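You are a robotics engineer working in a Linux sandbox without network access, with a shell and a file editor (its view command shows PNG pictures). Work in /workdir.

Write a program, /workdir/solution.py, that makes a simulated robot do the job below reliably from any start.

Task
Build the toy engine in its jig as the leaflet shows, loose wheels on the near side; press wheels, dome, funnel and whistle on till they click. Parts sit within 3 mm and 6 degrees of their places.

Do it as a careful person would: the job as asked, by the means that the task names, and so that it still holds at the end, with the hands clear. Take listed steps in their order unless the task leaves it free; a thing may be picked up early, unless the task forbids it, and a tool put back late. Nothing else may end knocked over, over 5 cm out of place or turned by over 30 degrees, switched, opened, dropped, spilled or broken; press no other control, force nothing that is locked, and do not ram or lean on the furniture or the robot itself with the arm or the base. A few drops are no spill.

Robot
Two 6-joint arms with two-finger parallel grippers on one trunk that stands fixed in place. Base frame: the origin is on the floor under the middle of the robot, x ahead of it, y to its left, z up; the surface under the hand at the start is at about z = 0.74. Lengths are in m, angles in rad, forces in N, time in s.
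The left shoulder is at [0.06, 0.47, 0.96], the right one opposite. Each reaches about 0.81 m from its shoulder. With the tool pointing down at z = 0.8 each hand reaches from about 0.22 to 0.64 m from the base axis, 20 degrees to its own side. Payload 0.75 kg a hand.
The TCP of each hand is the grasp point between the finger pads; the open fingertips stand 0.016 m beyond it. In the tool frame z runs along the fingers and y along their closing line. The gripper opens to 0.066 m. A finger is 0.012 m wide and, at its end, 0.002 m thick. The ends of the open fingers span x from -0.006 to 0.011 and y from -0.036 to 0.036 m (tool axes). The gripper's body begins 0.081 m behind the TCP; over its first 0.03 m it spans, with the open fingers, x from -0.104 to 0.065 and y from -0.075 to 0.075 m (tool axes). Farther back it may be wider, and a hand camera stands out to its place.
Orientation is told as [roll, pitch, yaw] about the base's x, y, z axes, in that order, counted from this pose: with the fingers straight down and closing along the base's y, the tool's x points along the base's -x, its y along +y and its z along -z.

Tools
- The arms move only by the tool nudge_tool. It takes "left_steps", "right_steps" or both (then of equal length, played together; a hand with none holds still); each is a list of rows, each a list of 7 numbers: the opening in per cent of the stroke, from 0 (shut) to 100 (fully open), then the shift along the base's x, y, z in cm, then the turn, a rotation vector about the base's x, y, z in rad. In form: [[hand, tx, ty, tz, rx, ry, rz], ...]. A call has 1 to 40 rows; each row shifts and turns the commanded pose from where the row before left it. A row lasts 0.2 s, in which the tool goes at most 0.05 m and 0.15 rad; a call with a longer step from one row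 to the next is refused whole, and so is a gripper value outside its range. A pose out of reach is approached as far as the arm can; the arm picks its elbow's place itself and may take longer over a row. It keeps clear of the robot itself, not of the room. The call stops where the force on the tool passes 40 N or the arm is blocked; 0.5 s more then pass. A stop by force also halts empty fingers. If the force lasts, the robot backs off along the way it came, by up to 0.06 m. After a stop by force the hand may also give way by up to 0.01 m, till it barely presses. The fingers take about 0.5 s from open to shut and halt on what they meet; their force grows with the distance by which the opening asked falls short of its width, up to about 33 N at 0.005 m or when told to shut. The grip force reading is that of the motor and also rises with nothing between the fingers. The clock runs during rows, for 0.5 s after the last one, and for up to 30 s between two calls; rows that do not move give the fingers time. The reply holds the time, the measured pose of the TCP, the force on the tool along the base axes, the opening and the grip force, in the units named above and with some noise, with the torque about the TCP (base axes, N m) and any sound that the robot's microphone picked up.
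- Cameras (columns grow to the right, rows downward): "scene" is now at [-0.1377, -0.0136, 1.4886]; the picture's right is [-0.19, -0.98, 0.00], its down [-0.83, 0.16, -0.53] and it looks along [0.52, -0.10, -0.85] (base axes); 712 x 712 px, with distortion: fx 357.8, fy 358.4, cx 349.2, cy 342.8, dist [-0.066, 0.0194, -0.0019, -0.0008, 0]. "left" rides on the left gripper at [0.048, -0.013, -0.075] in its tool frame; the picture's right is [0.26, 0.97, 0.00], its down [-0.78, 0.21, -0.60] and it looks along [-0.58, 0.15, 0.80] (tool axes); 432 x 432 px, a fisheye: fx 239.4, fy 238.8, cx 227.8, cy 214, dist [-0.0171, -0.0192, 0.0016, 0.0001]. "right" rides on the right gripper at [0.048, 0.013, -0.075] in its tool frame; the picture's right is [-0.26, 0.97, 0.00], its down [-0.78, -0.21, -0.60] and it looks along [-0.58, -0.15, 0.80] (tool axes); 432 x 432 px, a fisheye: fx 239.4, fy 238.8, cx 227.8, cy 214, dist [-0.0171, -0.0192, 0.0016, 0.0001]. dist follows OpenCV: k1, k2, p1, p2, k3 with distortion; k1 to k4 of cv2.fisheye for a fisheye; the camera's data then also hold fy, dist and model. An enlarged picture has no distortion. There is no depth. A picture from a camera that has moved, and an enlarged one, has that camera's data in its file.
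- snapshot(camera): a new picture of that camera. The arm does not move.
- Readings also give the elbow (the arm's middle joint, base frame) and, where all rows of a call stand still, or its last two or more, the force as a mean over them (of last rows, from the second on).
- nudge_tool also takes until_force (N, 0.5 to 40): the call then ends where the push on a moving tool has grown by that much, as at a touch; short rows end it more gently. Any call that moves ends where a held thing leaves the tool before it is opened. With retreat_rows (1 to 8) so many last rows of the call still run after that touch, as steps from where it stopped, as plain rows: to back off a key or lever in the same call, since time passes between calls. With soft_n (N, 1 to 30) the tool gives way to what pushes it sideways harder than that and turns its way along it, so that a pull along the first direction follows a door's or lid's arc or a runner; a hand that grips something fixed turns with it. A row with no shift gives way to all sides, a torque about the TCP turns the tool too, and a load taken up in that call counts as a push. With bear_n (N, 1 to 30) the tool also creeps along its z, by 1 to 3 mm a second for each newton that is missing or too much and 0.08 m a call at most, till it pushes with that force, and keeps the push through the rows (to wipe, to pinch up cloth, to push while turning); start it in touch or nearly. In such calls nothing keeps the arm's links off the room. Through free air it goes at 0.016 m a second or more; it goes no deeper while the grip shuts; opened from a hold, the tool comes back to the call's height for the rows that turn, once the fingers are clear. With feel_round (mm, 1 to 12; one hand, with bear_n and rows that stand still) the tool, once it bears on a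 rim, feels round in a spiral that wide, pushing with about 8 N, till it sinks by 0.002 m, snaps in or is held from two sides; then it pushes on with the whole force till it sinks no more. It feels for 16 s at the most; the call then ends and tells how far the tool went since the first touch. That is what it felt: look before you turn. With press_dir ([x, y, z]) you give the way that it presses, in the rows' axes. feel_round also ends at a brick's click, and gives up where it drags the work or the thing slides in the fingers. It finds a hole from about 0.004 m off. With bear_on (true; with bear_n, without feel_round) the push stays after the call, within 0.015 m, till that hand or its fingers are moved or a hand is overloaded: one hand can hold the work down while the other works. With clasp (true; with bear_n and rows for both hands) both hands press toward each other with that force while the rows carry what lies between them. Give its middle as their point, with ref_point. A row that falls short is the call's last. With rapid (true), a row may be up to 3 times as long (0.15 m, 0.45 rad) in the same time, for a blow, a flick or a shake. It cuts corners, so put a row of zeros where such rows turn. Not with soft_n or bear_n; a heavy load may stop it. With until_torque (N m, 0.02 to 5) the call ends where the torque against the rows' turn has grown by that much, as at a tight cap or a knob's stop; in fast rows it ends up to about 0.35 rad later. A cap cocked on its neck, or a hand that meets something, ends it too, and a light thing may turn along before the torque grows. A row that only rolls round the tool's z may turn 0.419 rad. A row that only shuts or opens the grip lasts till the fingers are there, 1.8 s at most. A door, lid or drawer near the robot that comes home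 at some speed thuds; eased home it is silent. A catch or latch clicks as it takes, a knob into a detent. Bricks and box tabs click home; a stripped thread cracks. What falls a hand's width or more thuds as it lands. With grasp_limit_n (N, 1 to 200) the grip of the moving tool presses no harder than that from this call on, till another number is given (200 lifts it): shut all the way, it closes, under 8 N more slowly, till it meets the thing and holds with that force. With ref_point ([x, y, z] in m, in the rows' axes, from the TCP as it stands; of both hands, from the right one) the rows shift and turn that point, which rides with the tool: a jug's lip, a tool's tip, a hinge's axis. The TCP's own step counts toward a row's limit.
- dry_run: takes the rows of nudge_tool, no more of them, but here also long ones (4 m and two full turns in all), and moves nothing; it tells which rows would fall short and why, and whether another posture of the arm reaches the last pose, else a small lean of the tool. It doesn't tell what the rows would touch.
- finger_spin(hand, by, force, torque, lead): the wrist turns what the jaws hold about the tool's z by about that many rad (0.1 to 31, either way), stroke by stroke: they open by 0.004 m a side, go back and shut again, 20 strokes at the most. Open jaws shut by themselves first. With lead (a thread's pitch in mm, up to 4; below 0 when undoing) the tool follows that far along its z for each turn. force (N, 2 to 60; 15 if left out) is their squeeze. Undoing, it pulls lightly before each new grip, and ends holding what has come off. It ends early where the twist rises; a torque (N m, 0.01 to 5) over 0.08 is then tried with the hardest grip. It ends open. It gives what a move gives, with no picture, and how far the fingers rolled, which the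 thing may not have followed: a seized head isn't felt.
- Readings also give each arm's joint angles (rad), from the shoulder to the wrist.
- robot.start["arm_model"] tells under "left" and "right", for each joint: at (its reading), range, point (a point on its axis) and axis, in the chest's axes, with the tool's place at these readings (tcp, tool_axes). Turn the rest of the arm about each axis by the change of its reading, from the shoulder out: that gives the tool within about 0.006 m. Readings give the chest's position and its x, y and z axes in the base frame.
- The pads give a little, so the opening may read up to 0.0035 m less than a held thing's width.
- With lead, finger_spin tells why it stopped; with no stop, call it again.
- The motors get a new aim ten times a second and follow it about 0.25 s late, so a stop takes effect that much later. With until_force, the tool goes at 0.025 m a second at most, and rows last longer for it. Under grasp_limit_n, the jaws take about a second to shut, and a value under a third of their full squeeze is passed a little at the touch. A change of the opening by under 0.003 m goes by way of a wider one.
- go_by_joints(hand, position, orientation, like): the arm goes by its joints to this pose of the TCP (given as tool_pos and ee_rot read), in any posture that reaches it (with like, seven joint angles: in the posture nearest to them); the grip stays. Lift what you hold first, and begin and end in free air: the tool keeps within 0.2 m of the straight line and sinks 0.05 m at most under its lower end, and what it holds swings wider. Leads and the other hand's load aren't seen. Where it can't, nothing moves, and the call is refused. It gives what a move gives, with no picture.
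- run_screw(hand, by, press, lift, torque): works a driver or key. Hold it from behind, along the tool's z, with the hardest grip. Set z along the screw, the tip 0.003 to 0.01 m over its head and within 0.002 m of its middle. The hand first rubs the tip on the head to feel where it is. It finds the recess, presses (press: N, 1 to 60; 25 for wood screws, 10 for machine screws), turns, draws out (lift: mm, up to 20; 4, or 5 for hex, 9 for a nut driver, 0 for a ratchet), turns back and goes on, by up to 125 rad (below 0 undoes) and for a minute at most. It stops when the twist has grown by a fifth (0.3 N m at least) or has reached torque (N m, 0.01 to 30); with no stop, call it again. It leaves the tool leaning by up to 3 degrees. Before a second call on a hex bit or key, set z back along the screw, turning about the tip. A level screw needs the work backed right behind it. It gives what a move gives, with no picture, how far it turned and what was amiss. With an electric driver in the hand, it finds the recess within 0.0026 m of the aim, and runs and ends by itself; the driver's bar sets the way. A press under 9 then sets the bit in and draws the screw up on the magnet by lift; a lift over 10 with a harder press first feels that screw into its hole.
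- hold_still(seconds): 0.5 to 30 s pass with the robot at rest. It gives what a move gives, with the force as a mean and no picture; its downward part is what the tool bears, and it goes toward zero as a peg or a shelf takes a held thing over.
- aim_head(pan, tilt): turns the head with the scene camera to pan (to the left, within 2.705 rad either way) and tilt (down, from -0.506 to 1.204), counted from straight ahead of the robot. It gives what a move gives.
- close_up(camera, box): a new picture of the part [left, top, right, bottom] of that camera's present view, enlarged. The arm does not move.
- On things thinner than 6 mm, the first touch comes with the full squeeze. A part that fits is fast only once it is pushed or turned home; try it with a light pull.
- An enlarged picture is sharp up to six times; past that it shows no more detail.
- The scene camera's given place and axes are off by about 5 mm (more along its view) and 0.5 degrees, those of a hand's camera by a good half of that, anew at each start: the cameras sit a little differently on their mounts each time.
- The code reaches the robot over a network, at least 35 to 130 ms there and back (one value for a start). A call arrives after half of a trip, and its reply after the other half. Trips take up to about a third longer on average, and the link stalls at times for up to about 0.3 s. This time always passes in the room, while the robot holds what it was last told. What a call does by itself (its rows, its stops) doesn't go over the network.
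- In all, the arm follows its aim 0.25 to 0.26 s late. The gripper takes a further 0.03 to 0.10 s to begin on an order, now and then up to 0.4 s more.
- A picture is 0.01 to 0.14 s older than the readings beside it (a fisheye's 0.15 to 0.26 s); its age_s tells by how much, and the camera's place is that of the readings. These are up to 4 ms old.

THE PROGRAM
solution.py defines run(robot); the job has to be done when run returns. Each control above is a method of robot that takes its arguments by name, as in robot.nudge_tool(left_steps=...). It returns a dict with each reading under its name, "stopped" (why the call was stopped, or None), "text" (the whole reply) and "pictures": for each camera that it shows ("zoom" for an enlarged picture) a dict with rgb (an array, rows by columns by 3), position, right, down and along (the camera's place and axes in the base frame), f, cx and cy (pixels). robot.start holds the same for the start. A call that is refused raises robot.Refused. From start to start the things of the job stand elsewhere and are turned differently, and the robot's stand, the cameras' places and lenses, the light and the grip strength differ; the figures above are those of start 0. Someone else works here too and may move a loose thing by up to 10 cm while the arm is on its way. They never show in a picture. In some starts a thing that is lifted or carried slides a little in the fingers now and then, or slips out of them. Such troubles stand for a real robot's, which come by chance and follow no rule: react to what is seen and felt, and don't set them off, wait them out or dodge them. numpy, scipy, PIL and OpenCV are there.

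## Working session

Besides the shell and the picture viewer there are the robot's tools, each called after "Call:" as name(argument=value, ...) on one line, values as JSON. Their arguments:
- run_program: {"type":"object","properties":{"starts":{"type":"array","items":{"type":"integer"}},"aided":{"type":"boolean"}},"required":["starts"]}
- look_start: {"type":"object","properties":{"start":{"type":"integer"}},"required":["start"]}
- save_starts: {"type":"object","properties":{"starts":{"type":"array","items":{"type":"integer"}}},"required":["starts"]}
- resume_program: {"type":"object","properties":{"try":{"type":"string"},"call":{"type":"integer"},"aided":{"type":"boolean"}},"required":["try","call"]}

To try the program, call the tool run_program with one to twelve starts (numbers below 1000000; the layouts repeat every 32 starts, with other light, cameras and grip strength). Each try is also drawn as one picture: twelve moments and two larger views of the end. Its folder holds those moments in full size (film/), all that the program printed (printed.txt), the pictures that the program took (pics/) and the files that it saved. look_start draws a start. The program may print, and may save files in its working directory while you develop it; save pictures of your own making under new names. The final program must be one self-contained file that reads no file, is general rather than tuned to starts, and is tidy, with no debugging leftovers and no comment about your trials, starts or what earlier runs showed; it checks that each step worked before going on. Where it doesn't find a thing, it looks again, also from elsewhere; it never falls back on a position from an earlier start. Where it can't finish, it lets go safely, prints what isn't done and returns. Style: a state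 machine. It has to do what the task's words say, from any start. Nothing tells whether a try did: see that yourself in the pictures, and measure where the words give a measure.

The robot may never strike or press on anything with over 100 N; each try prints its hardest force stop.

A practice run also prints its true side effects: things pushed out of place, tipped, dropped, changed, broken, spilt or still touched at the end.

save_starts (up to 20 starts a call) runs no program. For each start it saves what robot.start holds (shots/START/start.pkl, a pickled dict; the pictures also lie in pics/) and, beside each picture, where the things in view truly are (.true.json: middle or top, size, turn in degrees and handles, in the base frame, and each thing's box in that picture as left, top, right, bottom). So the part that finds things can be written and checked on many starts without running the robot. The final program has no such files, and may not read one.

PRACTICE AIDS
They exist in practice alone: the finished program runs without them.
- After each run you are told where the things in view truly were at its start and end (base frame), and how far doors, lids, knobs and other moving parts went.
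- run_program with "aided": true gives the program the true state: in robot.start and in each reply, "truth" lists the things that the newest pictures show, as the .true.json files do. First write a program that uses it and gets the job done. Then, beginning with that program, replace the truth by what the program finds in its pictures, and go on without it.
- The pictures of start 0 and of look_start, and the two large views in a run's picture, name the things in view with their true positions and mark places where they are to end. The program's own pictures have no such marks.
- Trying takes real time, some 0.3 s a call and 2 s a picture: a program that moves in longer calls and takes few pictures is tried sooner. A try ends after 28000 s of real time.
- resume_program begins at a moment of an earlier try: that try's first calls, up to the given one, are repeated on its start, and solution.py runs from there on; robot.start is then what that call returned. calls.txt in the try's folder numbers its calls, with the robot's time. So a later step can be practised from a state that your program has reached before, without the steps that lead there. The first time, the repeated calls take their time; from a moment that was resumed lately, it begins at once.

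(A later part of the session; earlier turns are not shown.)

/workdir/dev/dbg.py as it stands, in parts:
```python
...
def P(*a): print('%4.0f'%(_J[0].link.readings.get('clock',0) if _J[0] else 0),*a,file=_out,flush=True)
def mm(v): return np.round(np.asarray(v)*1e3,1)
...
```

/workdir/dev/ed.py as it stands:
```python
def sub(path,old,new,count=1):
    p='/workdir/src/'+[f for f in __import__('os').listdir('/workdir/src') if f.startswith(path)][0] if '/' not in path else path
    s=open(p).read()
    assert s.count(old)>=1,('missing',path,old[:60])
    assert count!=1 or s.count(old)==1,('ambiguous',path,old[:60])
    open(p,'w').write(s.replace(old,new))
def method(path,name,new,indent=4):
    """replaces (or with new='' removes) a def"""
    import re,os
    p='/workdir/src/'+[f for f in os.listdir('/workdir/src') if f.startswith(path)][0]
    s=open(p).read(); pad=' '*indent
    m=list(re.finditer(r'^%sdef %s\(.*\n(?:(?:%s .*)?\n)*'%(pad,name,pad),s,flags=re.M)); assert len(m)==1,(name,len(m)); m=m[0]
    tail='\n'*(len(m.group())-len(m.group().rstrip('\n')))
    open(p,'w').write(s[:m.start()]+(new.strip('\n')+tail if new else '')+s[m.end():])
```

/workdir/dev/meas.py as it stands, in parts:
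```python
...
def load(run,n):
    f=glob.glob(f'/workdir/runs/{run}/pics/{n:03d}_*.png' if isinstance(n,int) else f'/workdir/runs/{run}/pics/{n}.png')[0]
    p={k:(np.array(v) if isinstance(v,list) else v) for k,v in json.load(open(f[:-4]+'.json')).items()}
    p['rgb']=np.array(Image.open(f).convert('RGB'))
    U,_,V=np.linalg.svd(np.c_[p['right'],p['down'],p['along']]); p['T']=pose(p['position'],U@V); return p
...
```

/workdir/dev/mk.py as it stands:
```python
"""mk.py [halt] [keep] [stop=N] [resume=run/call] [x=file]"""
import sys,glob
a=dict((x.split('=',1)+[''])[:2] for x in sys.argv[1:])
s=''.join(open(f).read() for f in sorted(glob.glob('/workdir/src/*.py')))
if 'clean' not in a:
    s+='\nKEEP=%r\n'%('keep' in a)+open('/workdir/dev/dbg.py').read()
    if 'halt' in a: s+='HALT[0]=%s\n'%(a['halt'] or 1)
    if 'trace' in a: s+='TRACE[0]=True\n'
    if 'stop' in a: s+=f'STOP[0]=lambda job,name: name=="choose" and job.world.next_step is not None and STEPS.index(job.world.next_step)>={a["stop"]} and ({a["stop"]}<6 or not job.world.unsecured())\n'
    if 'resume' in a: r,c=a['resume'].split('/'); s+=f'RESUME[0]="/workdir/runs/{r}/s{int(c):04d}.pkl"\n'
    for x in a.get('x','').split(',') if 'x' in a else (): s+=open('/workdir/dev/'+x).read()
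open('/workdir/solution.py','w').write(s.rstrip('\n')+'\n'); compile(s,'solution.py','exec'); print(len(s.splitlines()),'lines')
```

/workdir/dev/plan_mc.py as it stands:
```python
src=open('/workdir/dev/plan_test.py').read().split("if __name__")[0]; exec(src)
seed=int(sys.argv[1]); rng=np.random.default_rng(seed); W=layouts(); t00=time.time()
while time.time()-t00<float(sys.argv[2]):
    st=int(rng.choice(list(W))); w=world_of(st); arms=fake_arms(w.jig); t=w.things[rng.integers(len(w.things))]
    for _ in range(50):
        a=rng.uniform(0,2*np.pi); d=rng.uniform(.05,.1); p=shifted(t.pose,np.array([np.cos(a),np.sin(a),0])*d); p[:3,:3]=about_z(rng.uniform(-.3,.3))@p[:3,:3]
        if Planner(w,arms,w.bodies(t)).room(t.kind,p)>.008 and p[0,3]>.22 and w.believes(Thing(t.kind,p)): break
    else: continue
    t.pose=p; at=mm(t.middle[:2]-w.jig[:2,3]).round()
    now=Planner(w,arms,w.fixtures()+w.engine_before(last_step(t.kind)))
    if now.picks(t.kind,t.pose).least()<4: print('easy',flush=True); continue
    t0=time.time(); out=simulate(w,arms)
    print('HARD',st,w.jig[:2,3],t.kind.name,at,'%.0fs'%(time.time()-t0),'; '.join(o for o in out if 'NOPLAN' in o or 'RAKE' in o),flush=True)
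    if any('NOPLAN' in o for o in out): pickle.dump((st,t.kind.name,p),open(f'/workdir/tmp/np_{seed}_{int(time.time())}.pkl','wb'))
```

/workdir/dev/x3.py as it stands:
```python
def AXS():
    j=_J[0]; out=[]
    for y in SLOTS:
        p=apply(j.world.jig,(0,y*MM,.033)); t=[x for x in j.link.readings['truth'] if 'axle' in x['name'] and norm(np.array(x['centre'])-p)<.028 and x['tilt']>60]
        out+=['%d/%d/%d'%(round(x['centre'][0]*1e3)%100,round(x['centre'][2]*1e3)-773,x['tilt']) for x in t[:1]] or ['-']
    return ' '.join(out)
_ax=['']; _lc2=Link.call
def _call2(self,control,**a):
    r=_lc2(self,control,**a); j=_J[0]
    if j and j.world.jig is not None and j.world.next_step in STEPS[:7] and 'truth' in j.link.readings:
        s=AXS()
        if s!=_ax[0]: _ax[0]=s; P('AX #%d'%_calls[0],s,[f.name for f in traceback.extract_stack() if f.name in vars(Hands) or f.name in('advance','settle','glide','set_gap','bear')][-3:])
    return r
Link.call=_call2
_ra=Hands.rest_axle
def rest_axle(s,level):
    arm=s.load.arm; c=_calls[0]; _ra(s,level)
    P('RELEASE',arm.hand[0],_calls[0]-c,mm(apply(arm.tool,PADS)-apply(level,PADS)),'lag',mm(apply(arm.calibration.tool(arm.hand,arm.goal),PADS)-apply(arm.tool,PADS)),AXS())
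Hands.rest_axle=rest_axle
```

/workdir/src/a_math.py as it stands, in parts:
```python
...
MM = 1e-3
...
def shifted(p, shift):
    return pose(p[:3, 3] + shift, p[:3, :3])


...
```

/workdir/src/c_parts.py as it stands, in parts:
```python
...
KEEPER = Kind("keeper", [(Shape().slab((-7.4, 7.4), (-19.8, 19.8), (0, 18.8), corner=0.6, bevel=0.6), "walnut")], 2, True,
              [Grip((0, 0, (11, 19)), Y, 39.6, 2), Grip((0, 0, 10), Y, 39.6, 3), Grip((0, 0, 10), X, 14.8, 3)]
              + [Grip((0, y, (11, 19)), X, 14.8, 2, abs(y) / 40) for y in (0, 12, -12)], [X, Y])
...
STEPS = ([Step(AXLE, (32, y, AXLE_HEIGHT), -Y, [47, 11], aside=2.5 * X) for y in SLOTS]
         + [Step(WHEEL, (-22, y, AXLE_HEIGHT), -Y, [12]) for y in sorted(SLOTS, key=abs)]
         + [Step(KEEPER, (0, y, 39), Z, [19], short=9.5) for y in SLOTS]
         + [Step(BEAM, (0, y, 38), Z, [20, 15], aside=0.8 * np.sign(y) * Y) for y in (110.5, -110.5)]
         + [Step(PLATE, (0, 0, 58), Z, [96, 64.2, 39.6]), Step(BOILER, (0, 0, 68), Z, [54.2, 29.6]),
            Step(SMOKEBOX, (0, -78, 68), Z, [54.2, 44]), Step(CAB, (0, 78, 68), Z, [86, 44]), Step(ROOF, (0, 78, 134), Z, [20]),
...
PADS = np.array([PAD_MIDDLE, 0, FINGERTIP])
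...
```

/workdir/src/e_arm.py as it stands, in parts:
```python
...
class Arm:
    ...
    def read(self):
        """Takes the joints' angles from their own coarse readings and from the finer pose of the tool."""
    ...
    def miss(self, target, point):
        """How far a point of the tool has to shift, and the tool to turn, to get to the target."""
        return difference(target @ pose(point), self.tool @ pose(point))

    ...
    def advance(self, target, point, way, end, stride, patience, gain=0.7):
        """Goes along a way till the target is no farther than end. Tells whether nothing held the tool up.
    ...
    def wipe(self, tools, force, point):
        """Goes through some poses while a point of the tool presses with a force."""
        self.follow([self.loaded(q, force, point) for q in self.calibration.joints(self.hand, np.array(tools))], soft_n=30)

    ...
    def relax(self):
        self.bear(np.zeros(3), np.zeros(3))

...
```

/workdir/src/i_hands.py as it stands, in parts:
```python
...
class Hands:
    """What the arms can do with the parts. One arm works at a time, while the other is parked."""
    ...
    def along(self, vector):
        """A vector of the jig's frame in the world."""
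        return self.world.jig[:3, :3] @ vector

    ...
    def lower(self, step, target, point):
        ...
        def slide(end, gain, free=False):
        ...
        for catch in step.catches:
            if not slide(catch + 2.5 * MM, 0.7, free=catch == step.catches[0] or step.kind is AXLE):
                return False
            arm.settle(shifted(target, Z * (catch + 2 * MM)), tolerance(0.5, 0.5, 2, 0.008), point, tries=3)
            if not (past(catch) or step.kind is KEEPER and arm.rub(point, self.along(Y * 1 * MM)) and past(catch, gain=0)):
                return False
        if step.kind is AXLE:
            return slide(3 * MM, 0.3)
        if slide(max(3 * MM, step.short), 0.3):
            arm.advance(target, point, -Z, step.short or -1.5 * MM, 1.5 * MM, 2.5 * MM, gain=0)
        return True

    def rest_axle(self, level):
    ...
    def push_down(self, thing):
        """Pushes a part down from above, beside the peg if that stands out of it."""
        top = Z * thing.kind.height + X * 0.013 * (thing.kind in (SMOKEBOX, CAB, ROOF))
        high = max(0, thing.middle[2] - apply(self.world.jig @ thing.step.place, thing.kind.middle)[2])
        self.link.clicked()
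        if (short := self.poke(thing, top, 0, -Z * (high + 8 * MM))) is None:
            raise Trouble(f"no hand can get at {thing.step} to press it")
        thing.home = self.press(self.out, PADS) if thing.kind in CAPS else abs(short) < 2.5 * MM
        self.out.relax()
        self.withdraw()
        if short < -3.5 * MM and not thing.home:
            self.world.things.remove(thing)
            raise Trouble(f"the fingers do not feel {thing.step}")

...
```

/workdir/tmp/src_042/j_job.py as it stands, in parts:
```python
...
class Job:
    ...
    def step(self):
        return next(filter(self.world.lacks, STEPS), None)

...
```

```bash
cd /workdir; cat > tmp/e.py <<'E'
exec(open('/workdir/dev/ed.py').read())
sub('i','''        if slide(max(3 * MM, step.short), 0.3):
            arm.advance(target, point, -Z, step.short or -1.5 * MM, 1.5 * MM, 2.5 * MM, gain=0)
        return True
''','''        if down := slide(max(3 * MM, step.short), 0.3):
            arm.advance(target, point, -Z, step.short or -1.5 * MM, 1.5 * MM, 2.5 * MM, gain=0)
        return down or step.kind is not KEEPER
''')
sub('i','''        """Pushes a part down from above, beside the peg if that stands out of it."""''',
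'''        """Pushes a part down from above, beside the peg if that stands out of it. A keeper that hangs on a wheel is worked off it."""''')
sub('i','''else abs(short) < 2.5 * MM
        self.out.relax()''','''else abs(short) < 2.5 * MM
        if thing.kind is KEEPER and short > 2.5 * MM:
            strokes = np.sin(np.linspace(0, 2 * np.pi, 13)) * 6 * MM * (-1) ** thing.presses
            self.out.wipe([shifted(self.out.tool, self.along(X * stroke)) for stroke in strokes], -Z * 7, PADS)
        self.out.relax()''')
E
python3 tmp/e.py; cat > dev/x_keep.py <<'E'
_hf=Hands.fit; _once=[0]
def _fit(s,step,choice):
    if step is STEPS[8] and not _once[0] and _calls[0]%3:
        _once[0]=1; a,c=step.aside,step.catches; step.aside=X*5*MM*(1 if _calls[0]%3==1 else -1); P('MISPLACE',mm(step.aside)); low=s.lower
        def lower(step,target,point):
            low(step,target,point); return -s.load.arm.miss(target,point)[2]<17.2*MM
        s.lower=lower
        try: return _hf(s,step,choice)
        finally: step.aside=a; del s.lower
    return _hf(s,step,choice)
Hands.fit=_fit
E
python3 dev/mk.py halt=10 x=x2.py,x3.py,x_keep.py && cp -r src tmp/src_060 && (nohup sh -c 'Q=1 python3 dev/plan_test.py 31 8 25 27 1 0 2 3 4 5 6 7 9 10 11 12 > tmp/pt1.txt 2>&1; python3 dev/plan_mc.py 11 900 > tmp/mc3.txt 2>&1' >/dev/null 2>&1 &) ; (nohup sh -c 'Q=1 python3 dev/plan_test.py 13 14 15 16 17 18 19 20 21 22 23 24 26 28 29 30 > tmp/pt2.txt 2>&1; python3 dev/plan_mc.py 12 900 > tmp/mc4.txt 2>&1' >/dev/null 2>&1 &); sleep 100; cat tmp/pt1.txt tmp/pt2.txt
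```

```text
2893 lines
{'axle': 48, 'wheel': 32, 'keeper': 126, 'buffer beam': 84, 'footplate': 131, 'boiler': 283, 'smokebox': 84, 'cab': 64, 'roof': 32, 'dome': 32, 'funnel': 54, 'whistle': 32} 1.0s
31 [ 0.44 -0.04] 12s rel 1 ahead 1 clear 1 buf l43>43 2.7+2.0 AHEAD; roo l12>12 0.2+0.1 CLEAR; foo r30>30 4.0+1.2
8 [ 0.43 -0.05] 8s rel 1 ahead 0 clear 0 buffer beam none
Traceback (most recent call last):
  File "/workdir/dev/plan_test.py", line 40, in <module>
    w=world_of(st); arms=fake_arms(w.jig); t0=time.time(); out=simulate(w,arms)
                                                               ~~~~~~~~^^^^^^^^
  File "/workdir/dev/plan_test.py", line 30, in simulate
    out.append(f'{t.kind.name[:3]} {p.pick.arm.hand[0]}{lean(p.pick)}>{lean(p.put)} {p.pick.cost:.1f}+{p.put.cost:.1f}'+('' if p.step else f' RAKE {p.raked.kind.name} {mm(p.stroke[:2]).round()} dip {np.degrees(np.arcsin(min(1,abs(p.put.place[2,0])))):.0f}' if p.raked else ' AHEAD' if ahead else ' REL' if t.kind is step.kind else ' CLEAR')+(' %.0fs'%(time.time()-t0) if time.time()-t0>4 else ''))
                                                                       ~~~~^^^^^^^
  File "/workdir/dev/plan_test.py", line 13, in lean
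    def lean(c): return round(np.degrees(np.arccos(-c.tool[2,2])))
                                                    ^^^^^^
AttributeError: 'NoneType' object has no attribute 'tool'
{'axle': 48, 'wheel': 32, 'keeper': 126, 'buffer beam': 84, 'footplate': 131, 'boiler': 283, 'smokebox': 84, 'cab': 64, 'roof': 32, 'dome': 32, 'funnel': 54, 'whistle': 32} 1.2s
13 [ 0.43 -0.05] 8s rel 3 ahead 0 clear 0 
14 [ 0.49 -0.11] 10s rel 3 ahead 0 clear 0 whe l24>67 0.3+4.4; whe r36>54 0.7+3.7
15 [ 0.48 -0.  ] 12s rel 2 ahead 1 clear 0 cab r47>47 1.5+1.3 AHEAD 5s; whe l36>54 0.6+3.9
16 [ 0.52 -0.09] 14s rel 6 ahead 0 clear 1 foo r54>29 1.8+4.2 RAKE boiler [15. 79.] dip 25 6s; dom r12>12 0.1+0.1 CLEAR; whe r36>54 0.7+3.6
17 [ 0.42 -0.14] 10s rel 5 ahead 0 clear 0 whe r36>54 0.7+4.2
18 [0.43 0.05] 6s rel 1 ahead 0 clear 0 
19 [ 0.47 -0.06] 11s rel 3 ahead 1 clear 0 kee r19>19 2.6+0.6 AHEAD
20 [0.43 0.05] 6s rel 1 ahead 0 clear 0 
21 [ 0.43 -0.04] 8s rel 3 ahead 0 clear 0 kee l12>12 0.1+3.7; buf r24>24 3.9+0.4 REL; dome none
22 [ 0.43 -0.05] 9s rel 2 ahead 0 clear 0 kee r12>12 4.5+1.0
```

```bash
cd /workdir; ls; ls runs | tail -5; head -c 600 solution.py; wc -l solution.py src/*; ps aux | grep python | head; cat dev/plan_test.py
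```

```text
dev
pics
runs
shots
solution.py
src
start0
tmp
058_start57
058_start8
059_start33
059_start40
059_start8
"""Builds the wooden toy engine in its jig, in the order of the leaflet.

The head camera finds the jig and the parts. Every grasp and every fitting is then steered by the
camera on the hand, which matches the outlines of the jig, the parts and its own fingers.
Lengths are in metres unless a table says millimetres; poses are 4 x 4 matrices.
"""
import contextlib
import functools
import itertools
from collections import Counter

import cv2
import numpy as np
from scipy.spatial import ConvexHull, cKDTree
from scipy.spatial.distance import cdist

MM = 1e-3
DEG = np.pi / 180
X, Y, Z = np.eye(3)
HA  2893 solution.py
    90 src/a_math.py
   160 src/b_shape.py
   190 src/c_parts.py
   288 src/d_vision.py
   328 src/e_arm.py
   222 src/f_world.py
   551 src/g_plan.py
   214 src/h_eyes.py
   507 src/i_hands.py
   171 src/j_job.py
  5614 total
agent     2327  0.0  0.1   5260  4200 ?        S    13:09   0:00 sh -c Q=1 python3 dev/plan_test.py 13 14 15 16 17 18 19 20 21 22 23 24 26 28 29 30 > tmp/pt2.txt 2>&1; python3 dev/plan_mc.py 12 900 > tmp/mc4.txt 2>&1
agent     2355  0.0  0.0   4320  2644 ?        S    13:11   0:00 grep python
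exec(open('/workdir/dev/lib.py').read())
def layouts():
    S,W=pickle.load(open('/workdir/tmp/col.pkl','rb')); W=dict(W)
    for f in sorted(glob.glob('/workdir/runs/*/world.pkl')): W[int(f.split('/')[-2].split('start')[1])%32]=pickle.load(open(f,'rb'))
    return W
def fake_arms(jig):
    cal=Calibration(jig[:3,3]); arms=[]
    for h in HANDS:
        a=Arm.__new__(Arm); a.hand=h; a.calibration=cal; a.q=a.goal=a.reach(PARKING[h]); arms.append(a)
    return arms
def world_of(st):
    W=layouts(); w=World(); w.jig=W[st][0]; w.leaflet=W[st][1]; w.things=[Thing(kind_of(n),p) for n,p in W[st][2]]; return w
def lean(c): return round(np.degrees(np.arccos(-c.tool[2,2])))
def why(w,arms,t,step):
    pl=Planner(w,arms,w.bodies(t)); picks,fits=pl.fetches(t),pl.fits(step)
    return f'[at {t.middle[:2]} picks {np.isfinite(picks.bounds).sum()}/{len(picks.ranked(3))} fits {np.isfinite(fits.bounds).sum()}/{len(fits.ranked(3))}]'
def simulate(w,arms):
    out=[]
    for step in STEPS:
        if step.kind is KEEPER and step.y>0:
            for s in STEPS[3:6]:
                c=Planner(w,arms,w.fixtures()+w.loose()+[b for t in w.things if t.step and t.step.y!=s.y for b in t.bodies]+[Body(JIG,w.jig)]).pinches(s)
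                out.append('PINCH NOPLAN' if c is None else f'pinch {c.arm.hand[0]}{lean(c)} {c.cost:.1f}')
        for n in range(12):
            c=[t for t in w.things if t.kind is step.kind and not t.step]
            if not c: out.append(step.kind.name+' none'); break
            t0=time.time(); ahead=plan_ahead(w,arms) if step in (STEPS[0],STEPS[11]) else None; p=ahead or plan_step(w,arms,step)
            if p is None or n==11: t=c[0]; out.append(f'{step} NOPLAN '+why(w,arms,t,step)); t.step=step; t.pose=w.jig@step.place; break
            t=p.thing
            out.append(f'{t.kind.name[:3]} {p.pick.arm.hand[0]}{lean(p.pick)}>{lean(p.put)} {p.pick.cost:.1f}+{p.put.cost:.1f}'+('' if p.step else f' RAKE {p.raked.kind.name} {mm(p.stroke[:2]).round()} dip {np.degrees(np.arcsin(min(1,abs(p.put.place[2,0])))):.0f}' if p.raked else ' AHEAD' if ahead else ' REL' if t.kind is step.kind else ' CLEAR')+(' %.0fs'%(time.time()-t0) if time.time()-t0>4 else ''))
            if p.step: t.step=step; t.pose=w.jig@step.place; break
            if p.raked:
                p.raked.pose=shifted(p.raked.pose,p.stroke)
                p.raked.relays+=1
            else: t.pose=p.put.place; t.relays+=1
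    return out
if __name__=='__main__':
  t0=time.time(); print({k.name:len(grasps_of(k)) for k in KINDS},'%.1fs'%(time.time()-t0))
  for st in map(int,sys.argv[1:]):
    w=world_of(st); arms=fake_arms(w.jig); t0=time.time(); out=simulate(w,arms)
    print(st,w.jig[:2,3],'%.0fs'%(time.time()-t0),'rel',sum('REL' in o for o in out),'ahead',sum('AHEAD' in o for o in out),'clear',sum('CLEAR' in o for o in out),'; '.join(o for o in out if 'NOPLAN' in o or 'RAKE' in o or 'CLEAR' in o or 'AHEAD' in o or 'none' in o or max(map(float,__import__('re').findall(r'\d+\.\d',o)))>3.5) if os.environ.get('Q') else '; '.join(out),flush=True)
```

```bash
cd /workdir; pkill -f plan_test; pkill -f plan_mc; cat dev/plan_mc.py; cat src/j_job.py; cat tmp/pt1.txt tmp/pt2.txt | tail -30
```

```text
src=open('/workdir/dev/plan_test.py').read().split("if __name__")[0]; exec(src)
seed=int(sys.argv[1]); rng=np.random.default_rng(seed); W=layouts(); t00=time.time()
while time.time()-t00<float(sys.argv[2]):
    st=int(rng.choice(list(W))); w=world_of(st); arms=fake_arms(w.jig); t=w.things[rng.integers(len(w.things))]
    for _ in range(50):
        a=rng.uniform(0,2*np.pi); d=rng.uniform(.05,.1); p=shifted(t.pose,np.array([np.cos(a),np.sin(a),0])*d); p[:3,:3]=about_z(rng.uniform(-.3,.3))@p[:3,:3]
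        if Planner(w,arms,w.bodies(t)).room(t.kind,p)>.008 and p[0,3]>.22 and w.believes(Thing(t.kind,p)): break
    else: continue
    t.pose=p; at=mm(t.middle[:2]-w.jig[:2,3]).round()
    now=Planner(w,arms,w.fixtures()+w.engine_before(last_step(t.kind)))
    if now.picks(t.kind,t.pose).least()<4: print('easy',flush=True); continue
    t0=time.time(); out=simulate(w,arms)
    print('HARD',st,w.jig[:2,3],t.kind.name,at,'%.0fs'%(time.time()-t0),'; '.join(o for o in out if 'NOPLAN' in o or 'RAKE' in o),flush=True)
    if any('NOPLAN' in o for o in out): pickle.dump((st,t.kind.name,p),open(f'/workdir/tmp/np_{seed}_{int(time.time())}.pkl','wb'))
# ----------------------------------------------------------------------------- the job

SETBACKS_A_STEP = 8


class Job:
    """The state machine: each state does one thing, checks it, and returns the next state."""

    def __init__(self, robot):
        self.link, self.world = Link(robot), World()
        calibration = Calibration(np.array([0.48, 0, TABLE + 0.04]))
        self.arms = [Arm(self.link, hand, calibration) for hand in HANDS]
        self.eyes = Eyes(self.link, self.world)
        self.hands = Hands(self.link, self.eyes, self.arms, self.world)
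        self.plan, self.unsure, self.setbacks = None, False, Counter()

    def run(self, state):
        while state:
            try:
                state = state()
            except Trouble as trouble:
                print(f"Setback: {trouble}.")
                self.setbacks[self.world.next_step] += 1
                state = self.recover if self.setbacks[self.world.next_step] <= SETBACKS_A_STEP else self.give_up

    def start(self):
        """Clears the view and finds the jig, turning the head if need be, and then the parts."""
        for arm in self.arms:
            arm.swing(arm.reach(PARKING[arm.hand]))
        for pan in (None, 0.0, 0.3, -0.3):
            if pan is not None:
                self.link.call("aim_head", pan=pan, tilt=1.0)
            if self.eyes.find_jig():
                self.eyes.survey(fallen=False)
                return self.calibrate
        self.world.jig = None
        raise Trouble("the jig is not to be seen")

    def calibrate(self):
        for arm in self.arms[::-1]:
            if arm not in self.hands.calibrated:
                self.hands.calibrate(arm)
        self.hands.sweep(fallen=False)
        return self.choose

    def choose(self):
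        world, step = self.world, self.world.next_step
        if len(self.hands.calibrated) < len(self.arms):
            return self.calibrate
        if any(thing.astray for thing in world.things):
            return self.push_back
        if self.unsure:
            return self.survey
        if world.unsecured() and not any(map(world.lacks, STEPS[:6])):
            return self.press
        if step is None:
            return self.finish
        world.level()
        self.plan = (step is STEPS[0] or step.kind is PLATE) and plan_ahead(world, self.arms) or plan_step(world, self.arms, step)
        if not self.plan:
            return self.doubt
        return self.verify if self.plan.raked else self.pick if self.plan.put else self.drag

    def doubt(self):
        """There is no plan: the parts that are needed, and those by the jig, may not lie as they seemed to."""
        world, step = self.world, self.world.next_step
        beside = in_the_way(world, [], [Body(APRON, world.jig)])
        for thing in world.loose_things():
            if (thing.kind is step.kind or thing in beside) and not self.hands.examine(thing):
                world.forget(thing)
        raise Trouble(f"there is no way to fit {step}")

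    def verify(self):
        """Has a close look at a part before it is pushed about."""
        thing, before = self.plan.raked, self.plan.raked.middle
        if not self.hands.examine(thing):
            self.world.forget(thing)
            raise Trouble(f"the {thing.kind.name} is not where it was")
        return self.choose if norm(thing.middle - before) > 4 * MM else self.pick

    def pick(self):
        if not self.hands.grasp(self.plan.thing, self.plan.pick):
            return self.choose
        self.hands.withdraw()
        return self.fit if self.plan.step else self.rake if self.plan.raked else self.set_down

    def set_down(self):
        self.hands.set_down(self.plan.put)
        return self.choose

    def drag(self):
        return self.survey if self.hands.drag(self.plan) else self.choose

    def rake(self):
        self.hands.rake(self.plan)
        return self.survey

    def fit(self):
        (self.hands.thread if self.plan.step.kind is WHEEL else self.hands.fit)(self.plan.step, self.plan.put)
        return self.inspect

    def inspect(self):
        self.hands.inspect(self.plan.thing)
        return self.choose

    def push_back(self):
        self.hands.push_flush(first(thing for thing in self.world.things if thing.astray))
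        return self.choose

    def press(self):
        """Presses home a part that has not clicked or is not right down."""
        thing = self.world.unsecured()[0]
        thing.presses += 1
        if thing.kind is WHEEL:
            self.hands.push_flush(self.world.in_line(AXLE, thing.step))
            self.hands.pinch(thing)
        else:
            self.hands.push_down(thing)
        if not thing.home and thing.presses > 1:
            raise Trouble(f"{thing.step} does not go home")
        return self.choose

    def survey(self):
        """Checks the parts on the engine that may have come off, and then those on the table."""
        world = self.world
        for thing in world.unsecured():
            if thing.kind is AXLE and world.in_line(WHEEL, thing.step):
                continue
            if not self.hands.examine(thing):
                world.things.remove(thing)
            thing.astray |= thing.kind is AXLE and abs(thing.pose[2, 2]) > 0.18
        for thing in world.loose_things():
            if thing.pushed and not self.hands.examine(thing):
                world.things.remove(thing)
            thing.pushed = False
        self.hands.park()
        self.eyes.survey(fallen=True)
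        self.hands.sweep(fallen=True)
        if (step := world.next_step) and step.kind in world.missing():
            if self.hands.examine(dropped_in := Thing(step.kind, world.jig @ step.place, step)):
                world.things.append(dropped_in)
        self.unsure = False
        return self.choose

    def recover(self):
        """Backs the hand out, and puts down what it still holds."""
        if self.world.jig is None:
            return self.start
        self.unsure = True
        self.hands.unload()
        return self.choose

    def finish(self):
        self.hands.park()
        view = self.eyes.engine_view()
        unseen = [str(thing.step) for thing in self.world.things
                  if thing.kind in (WHEEL, *CAPS) and not (self.eyes.sight_seated(view, thing) or self.hands.examine(thing))]
        self.hands.park()
        print("The engine is built." if not unseen else f"All is fitted, but the last pictures do not confirm {', '.join(unseen)}.")

    def give_up(self):
        """Lets go safely and tells what is not done."""
        for action in (self.hands.unload, self.hands.unload, self.hands.park) if self.world.jig is not None else ():
            with contextlib.suppress(Trouble):
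                action()
        print("Not done:", ", ".join(str(step) for step in STEPS if self.world.lacks(step) or not self.world.part_of(step).home))


def run(robot):
    job = Job(robot)
    job.run(job.start)
{'axle': 48, 'wheel': 32, 'keeper': 126, 'buffer beam': 84, 'footplate': 131, 'boiler': 283, 'smokebox': 84, 'cab': 64, 'roof': 32, 'dome': 32, 'funnel': 54, 'whistle': 32} 1.0s
31 [ 0.44 -0.04] 12s rel 1 ahead 1 clear 1 buf l43>43 2.7+2.0 AHEAD; roo l12>12 0.2+0.1 CLEAR; foo r30>30 4.0+1.2
8 [ 0.43 -0.05] 8s rel 1 ahead 0 clear 0 buffer beam none
Traceback (most recent call last):
  File "/workdir/dev/plan_test.py", line 40, in <module>
    w=world_of(st); arms=fake_arms(w.jig); t0=time.time(); out=simulate(w,arms)
                                                               ~~~~~~~~^^^^^^^^
  File "/workdir/dev/plan_test.py", line 30, in simulate
    out.append(f'{t.kind.name[:3]} {p.pick.arm.hand[0]}{lean(p.pick)}>{lean(p.put)} {p.pick.cost:.1f}+{p.put.cost:.1f}'+('' if p.step else f' RAKE {p.raked.kind.name} {mm(p.stroke[:2]).round()} dip {np.degrees(np.arcsin(min(1,abs(p.put.place[2,0])))):.0f}' if p.raked else ' AHEAD' if ahead else ' REL' if t.kind is step.kind else ' CLEAR')+(' %.0fs'%(time.time()-t0) if time.time()-t0>4 else ''))
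                                                                       ~~~~^^^^^^^
  File "/workdir/dev/plan_test.py", line 13, in lean
    def lean(c): return round(np.degrees(np.arccos(-c.tool[2,2])))
                                                    ^^^^^^
AttributeError: 'NoneType' object has no attribute 'tool'
{'axle': 48, 'wheel': 32, 'keeper': 126, 'buffer beam': 84, 'footplate': 131, 'boiler': 283, 'smokebox': 84, 'cab': 64, 'roof': 32, 'dome': 32, 'funnel': 54, 'whistle': 32} 1.2s
13 [ 0.43 -0.05] 8s rel 3 ahead 0 clear 0 
14 [ 0.49 -0.11] 10s rel 3 ahead 0 clear 0 whe l24>67 0.3+4.4; whe r36>54 0.7+3.7
15 [ 0.48 -0.  ] 12s rel 2 ahead 1 clear 0 cab r47>47 1.5+1.3 AHEAD 5s; whe l36>54 0.6+3.9
16 [ 0.52 -0.09] 14s rel 6 ahead 0 clear 1 foo r54>29 1.8+4.2 RAKE boiler [15. 79.] dip 25 6s; dom r12>12 0.1+0.1 CLEAR; whe r36>54 0.7+3.6
17 [ 0.42 -0.14] 10s rel 5 ahead 0 clear 0 whe r36>54 0.7+4.2
18 [0.43 0.05] 6s rel 1 ahead 0 clear 0 
19 [ 0.47 -0.06] 11s rel 3 ahead 1 clear 0 kee r19>19 2.6+0.6 AHEAD
20 [0.43 0.05] 6s rel 1 ahead 0 clear 0 
21 [ 0.43 -0.04] 8s rel 3 ahead 0 clear 0 kee l12>12 0.1+3.7; buf r24>24 3.9+0.4 REL; dome none
22 [ 0.43 -0.05] 9s rel 2 ahead 0 clear 0 kee r12>12 4.5+1.0
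23 [ 0.44 -0.1 ] 8s rel 3 ahead 0 clear 1 buf r24>24 0.4+0.3 CLEAR; whe r36>54 0.7+3.8; buf r45>45 1.5+3.8; buffer beam none
24 [ 0.48 -0.1 ] 6s rel 4 ahead 1 clear 0 roo r30>30 1.5+0.4 AHEAD; whe r36>54 0.7+3.7; boi r30>30 3.9+2.0
26 [ 0.47 -0.04] 5s rel 2 ahead 0 clear 0 keeper none; dome none
```

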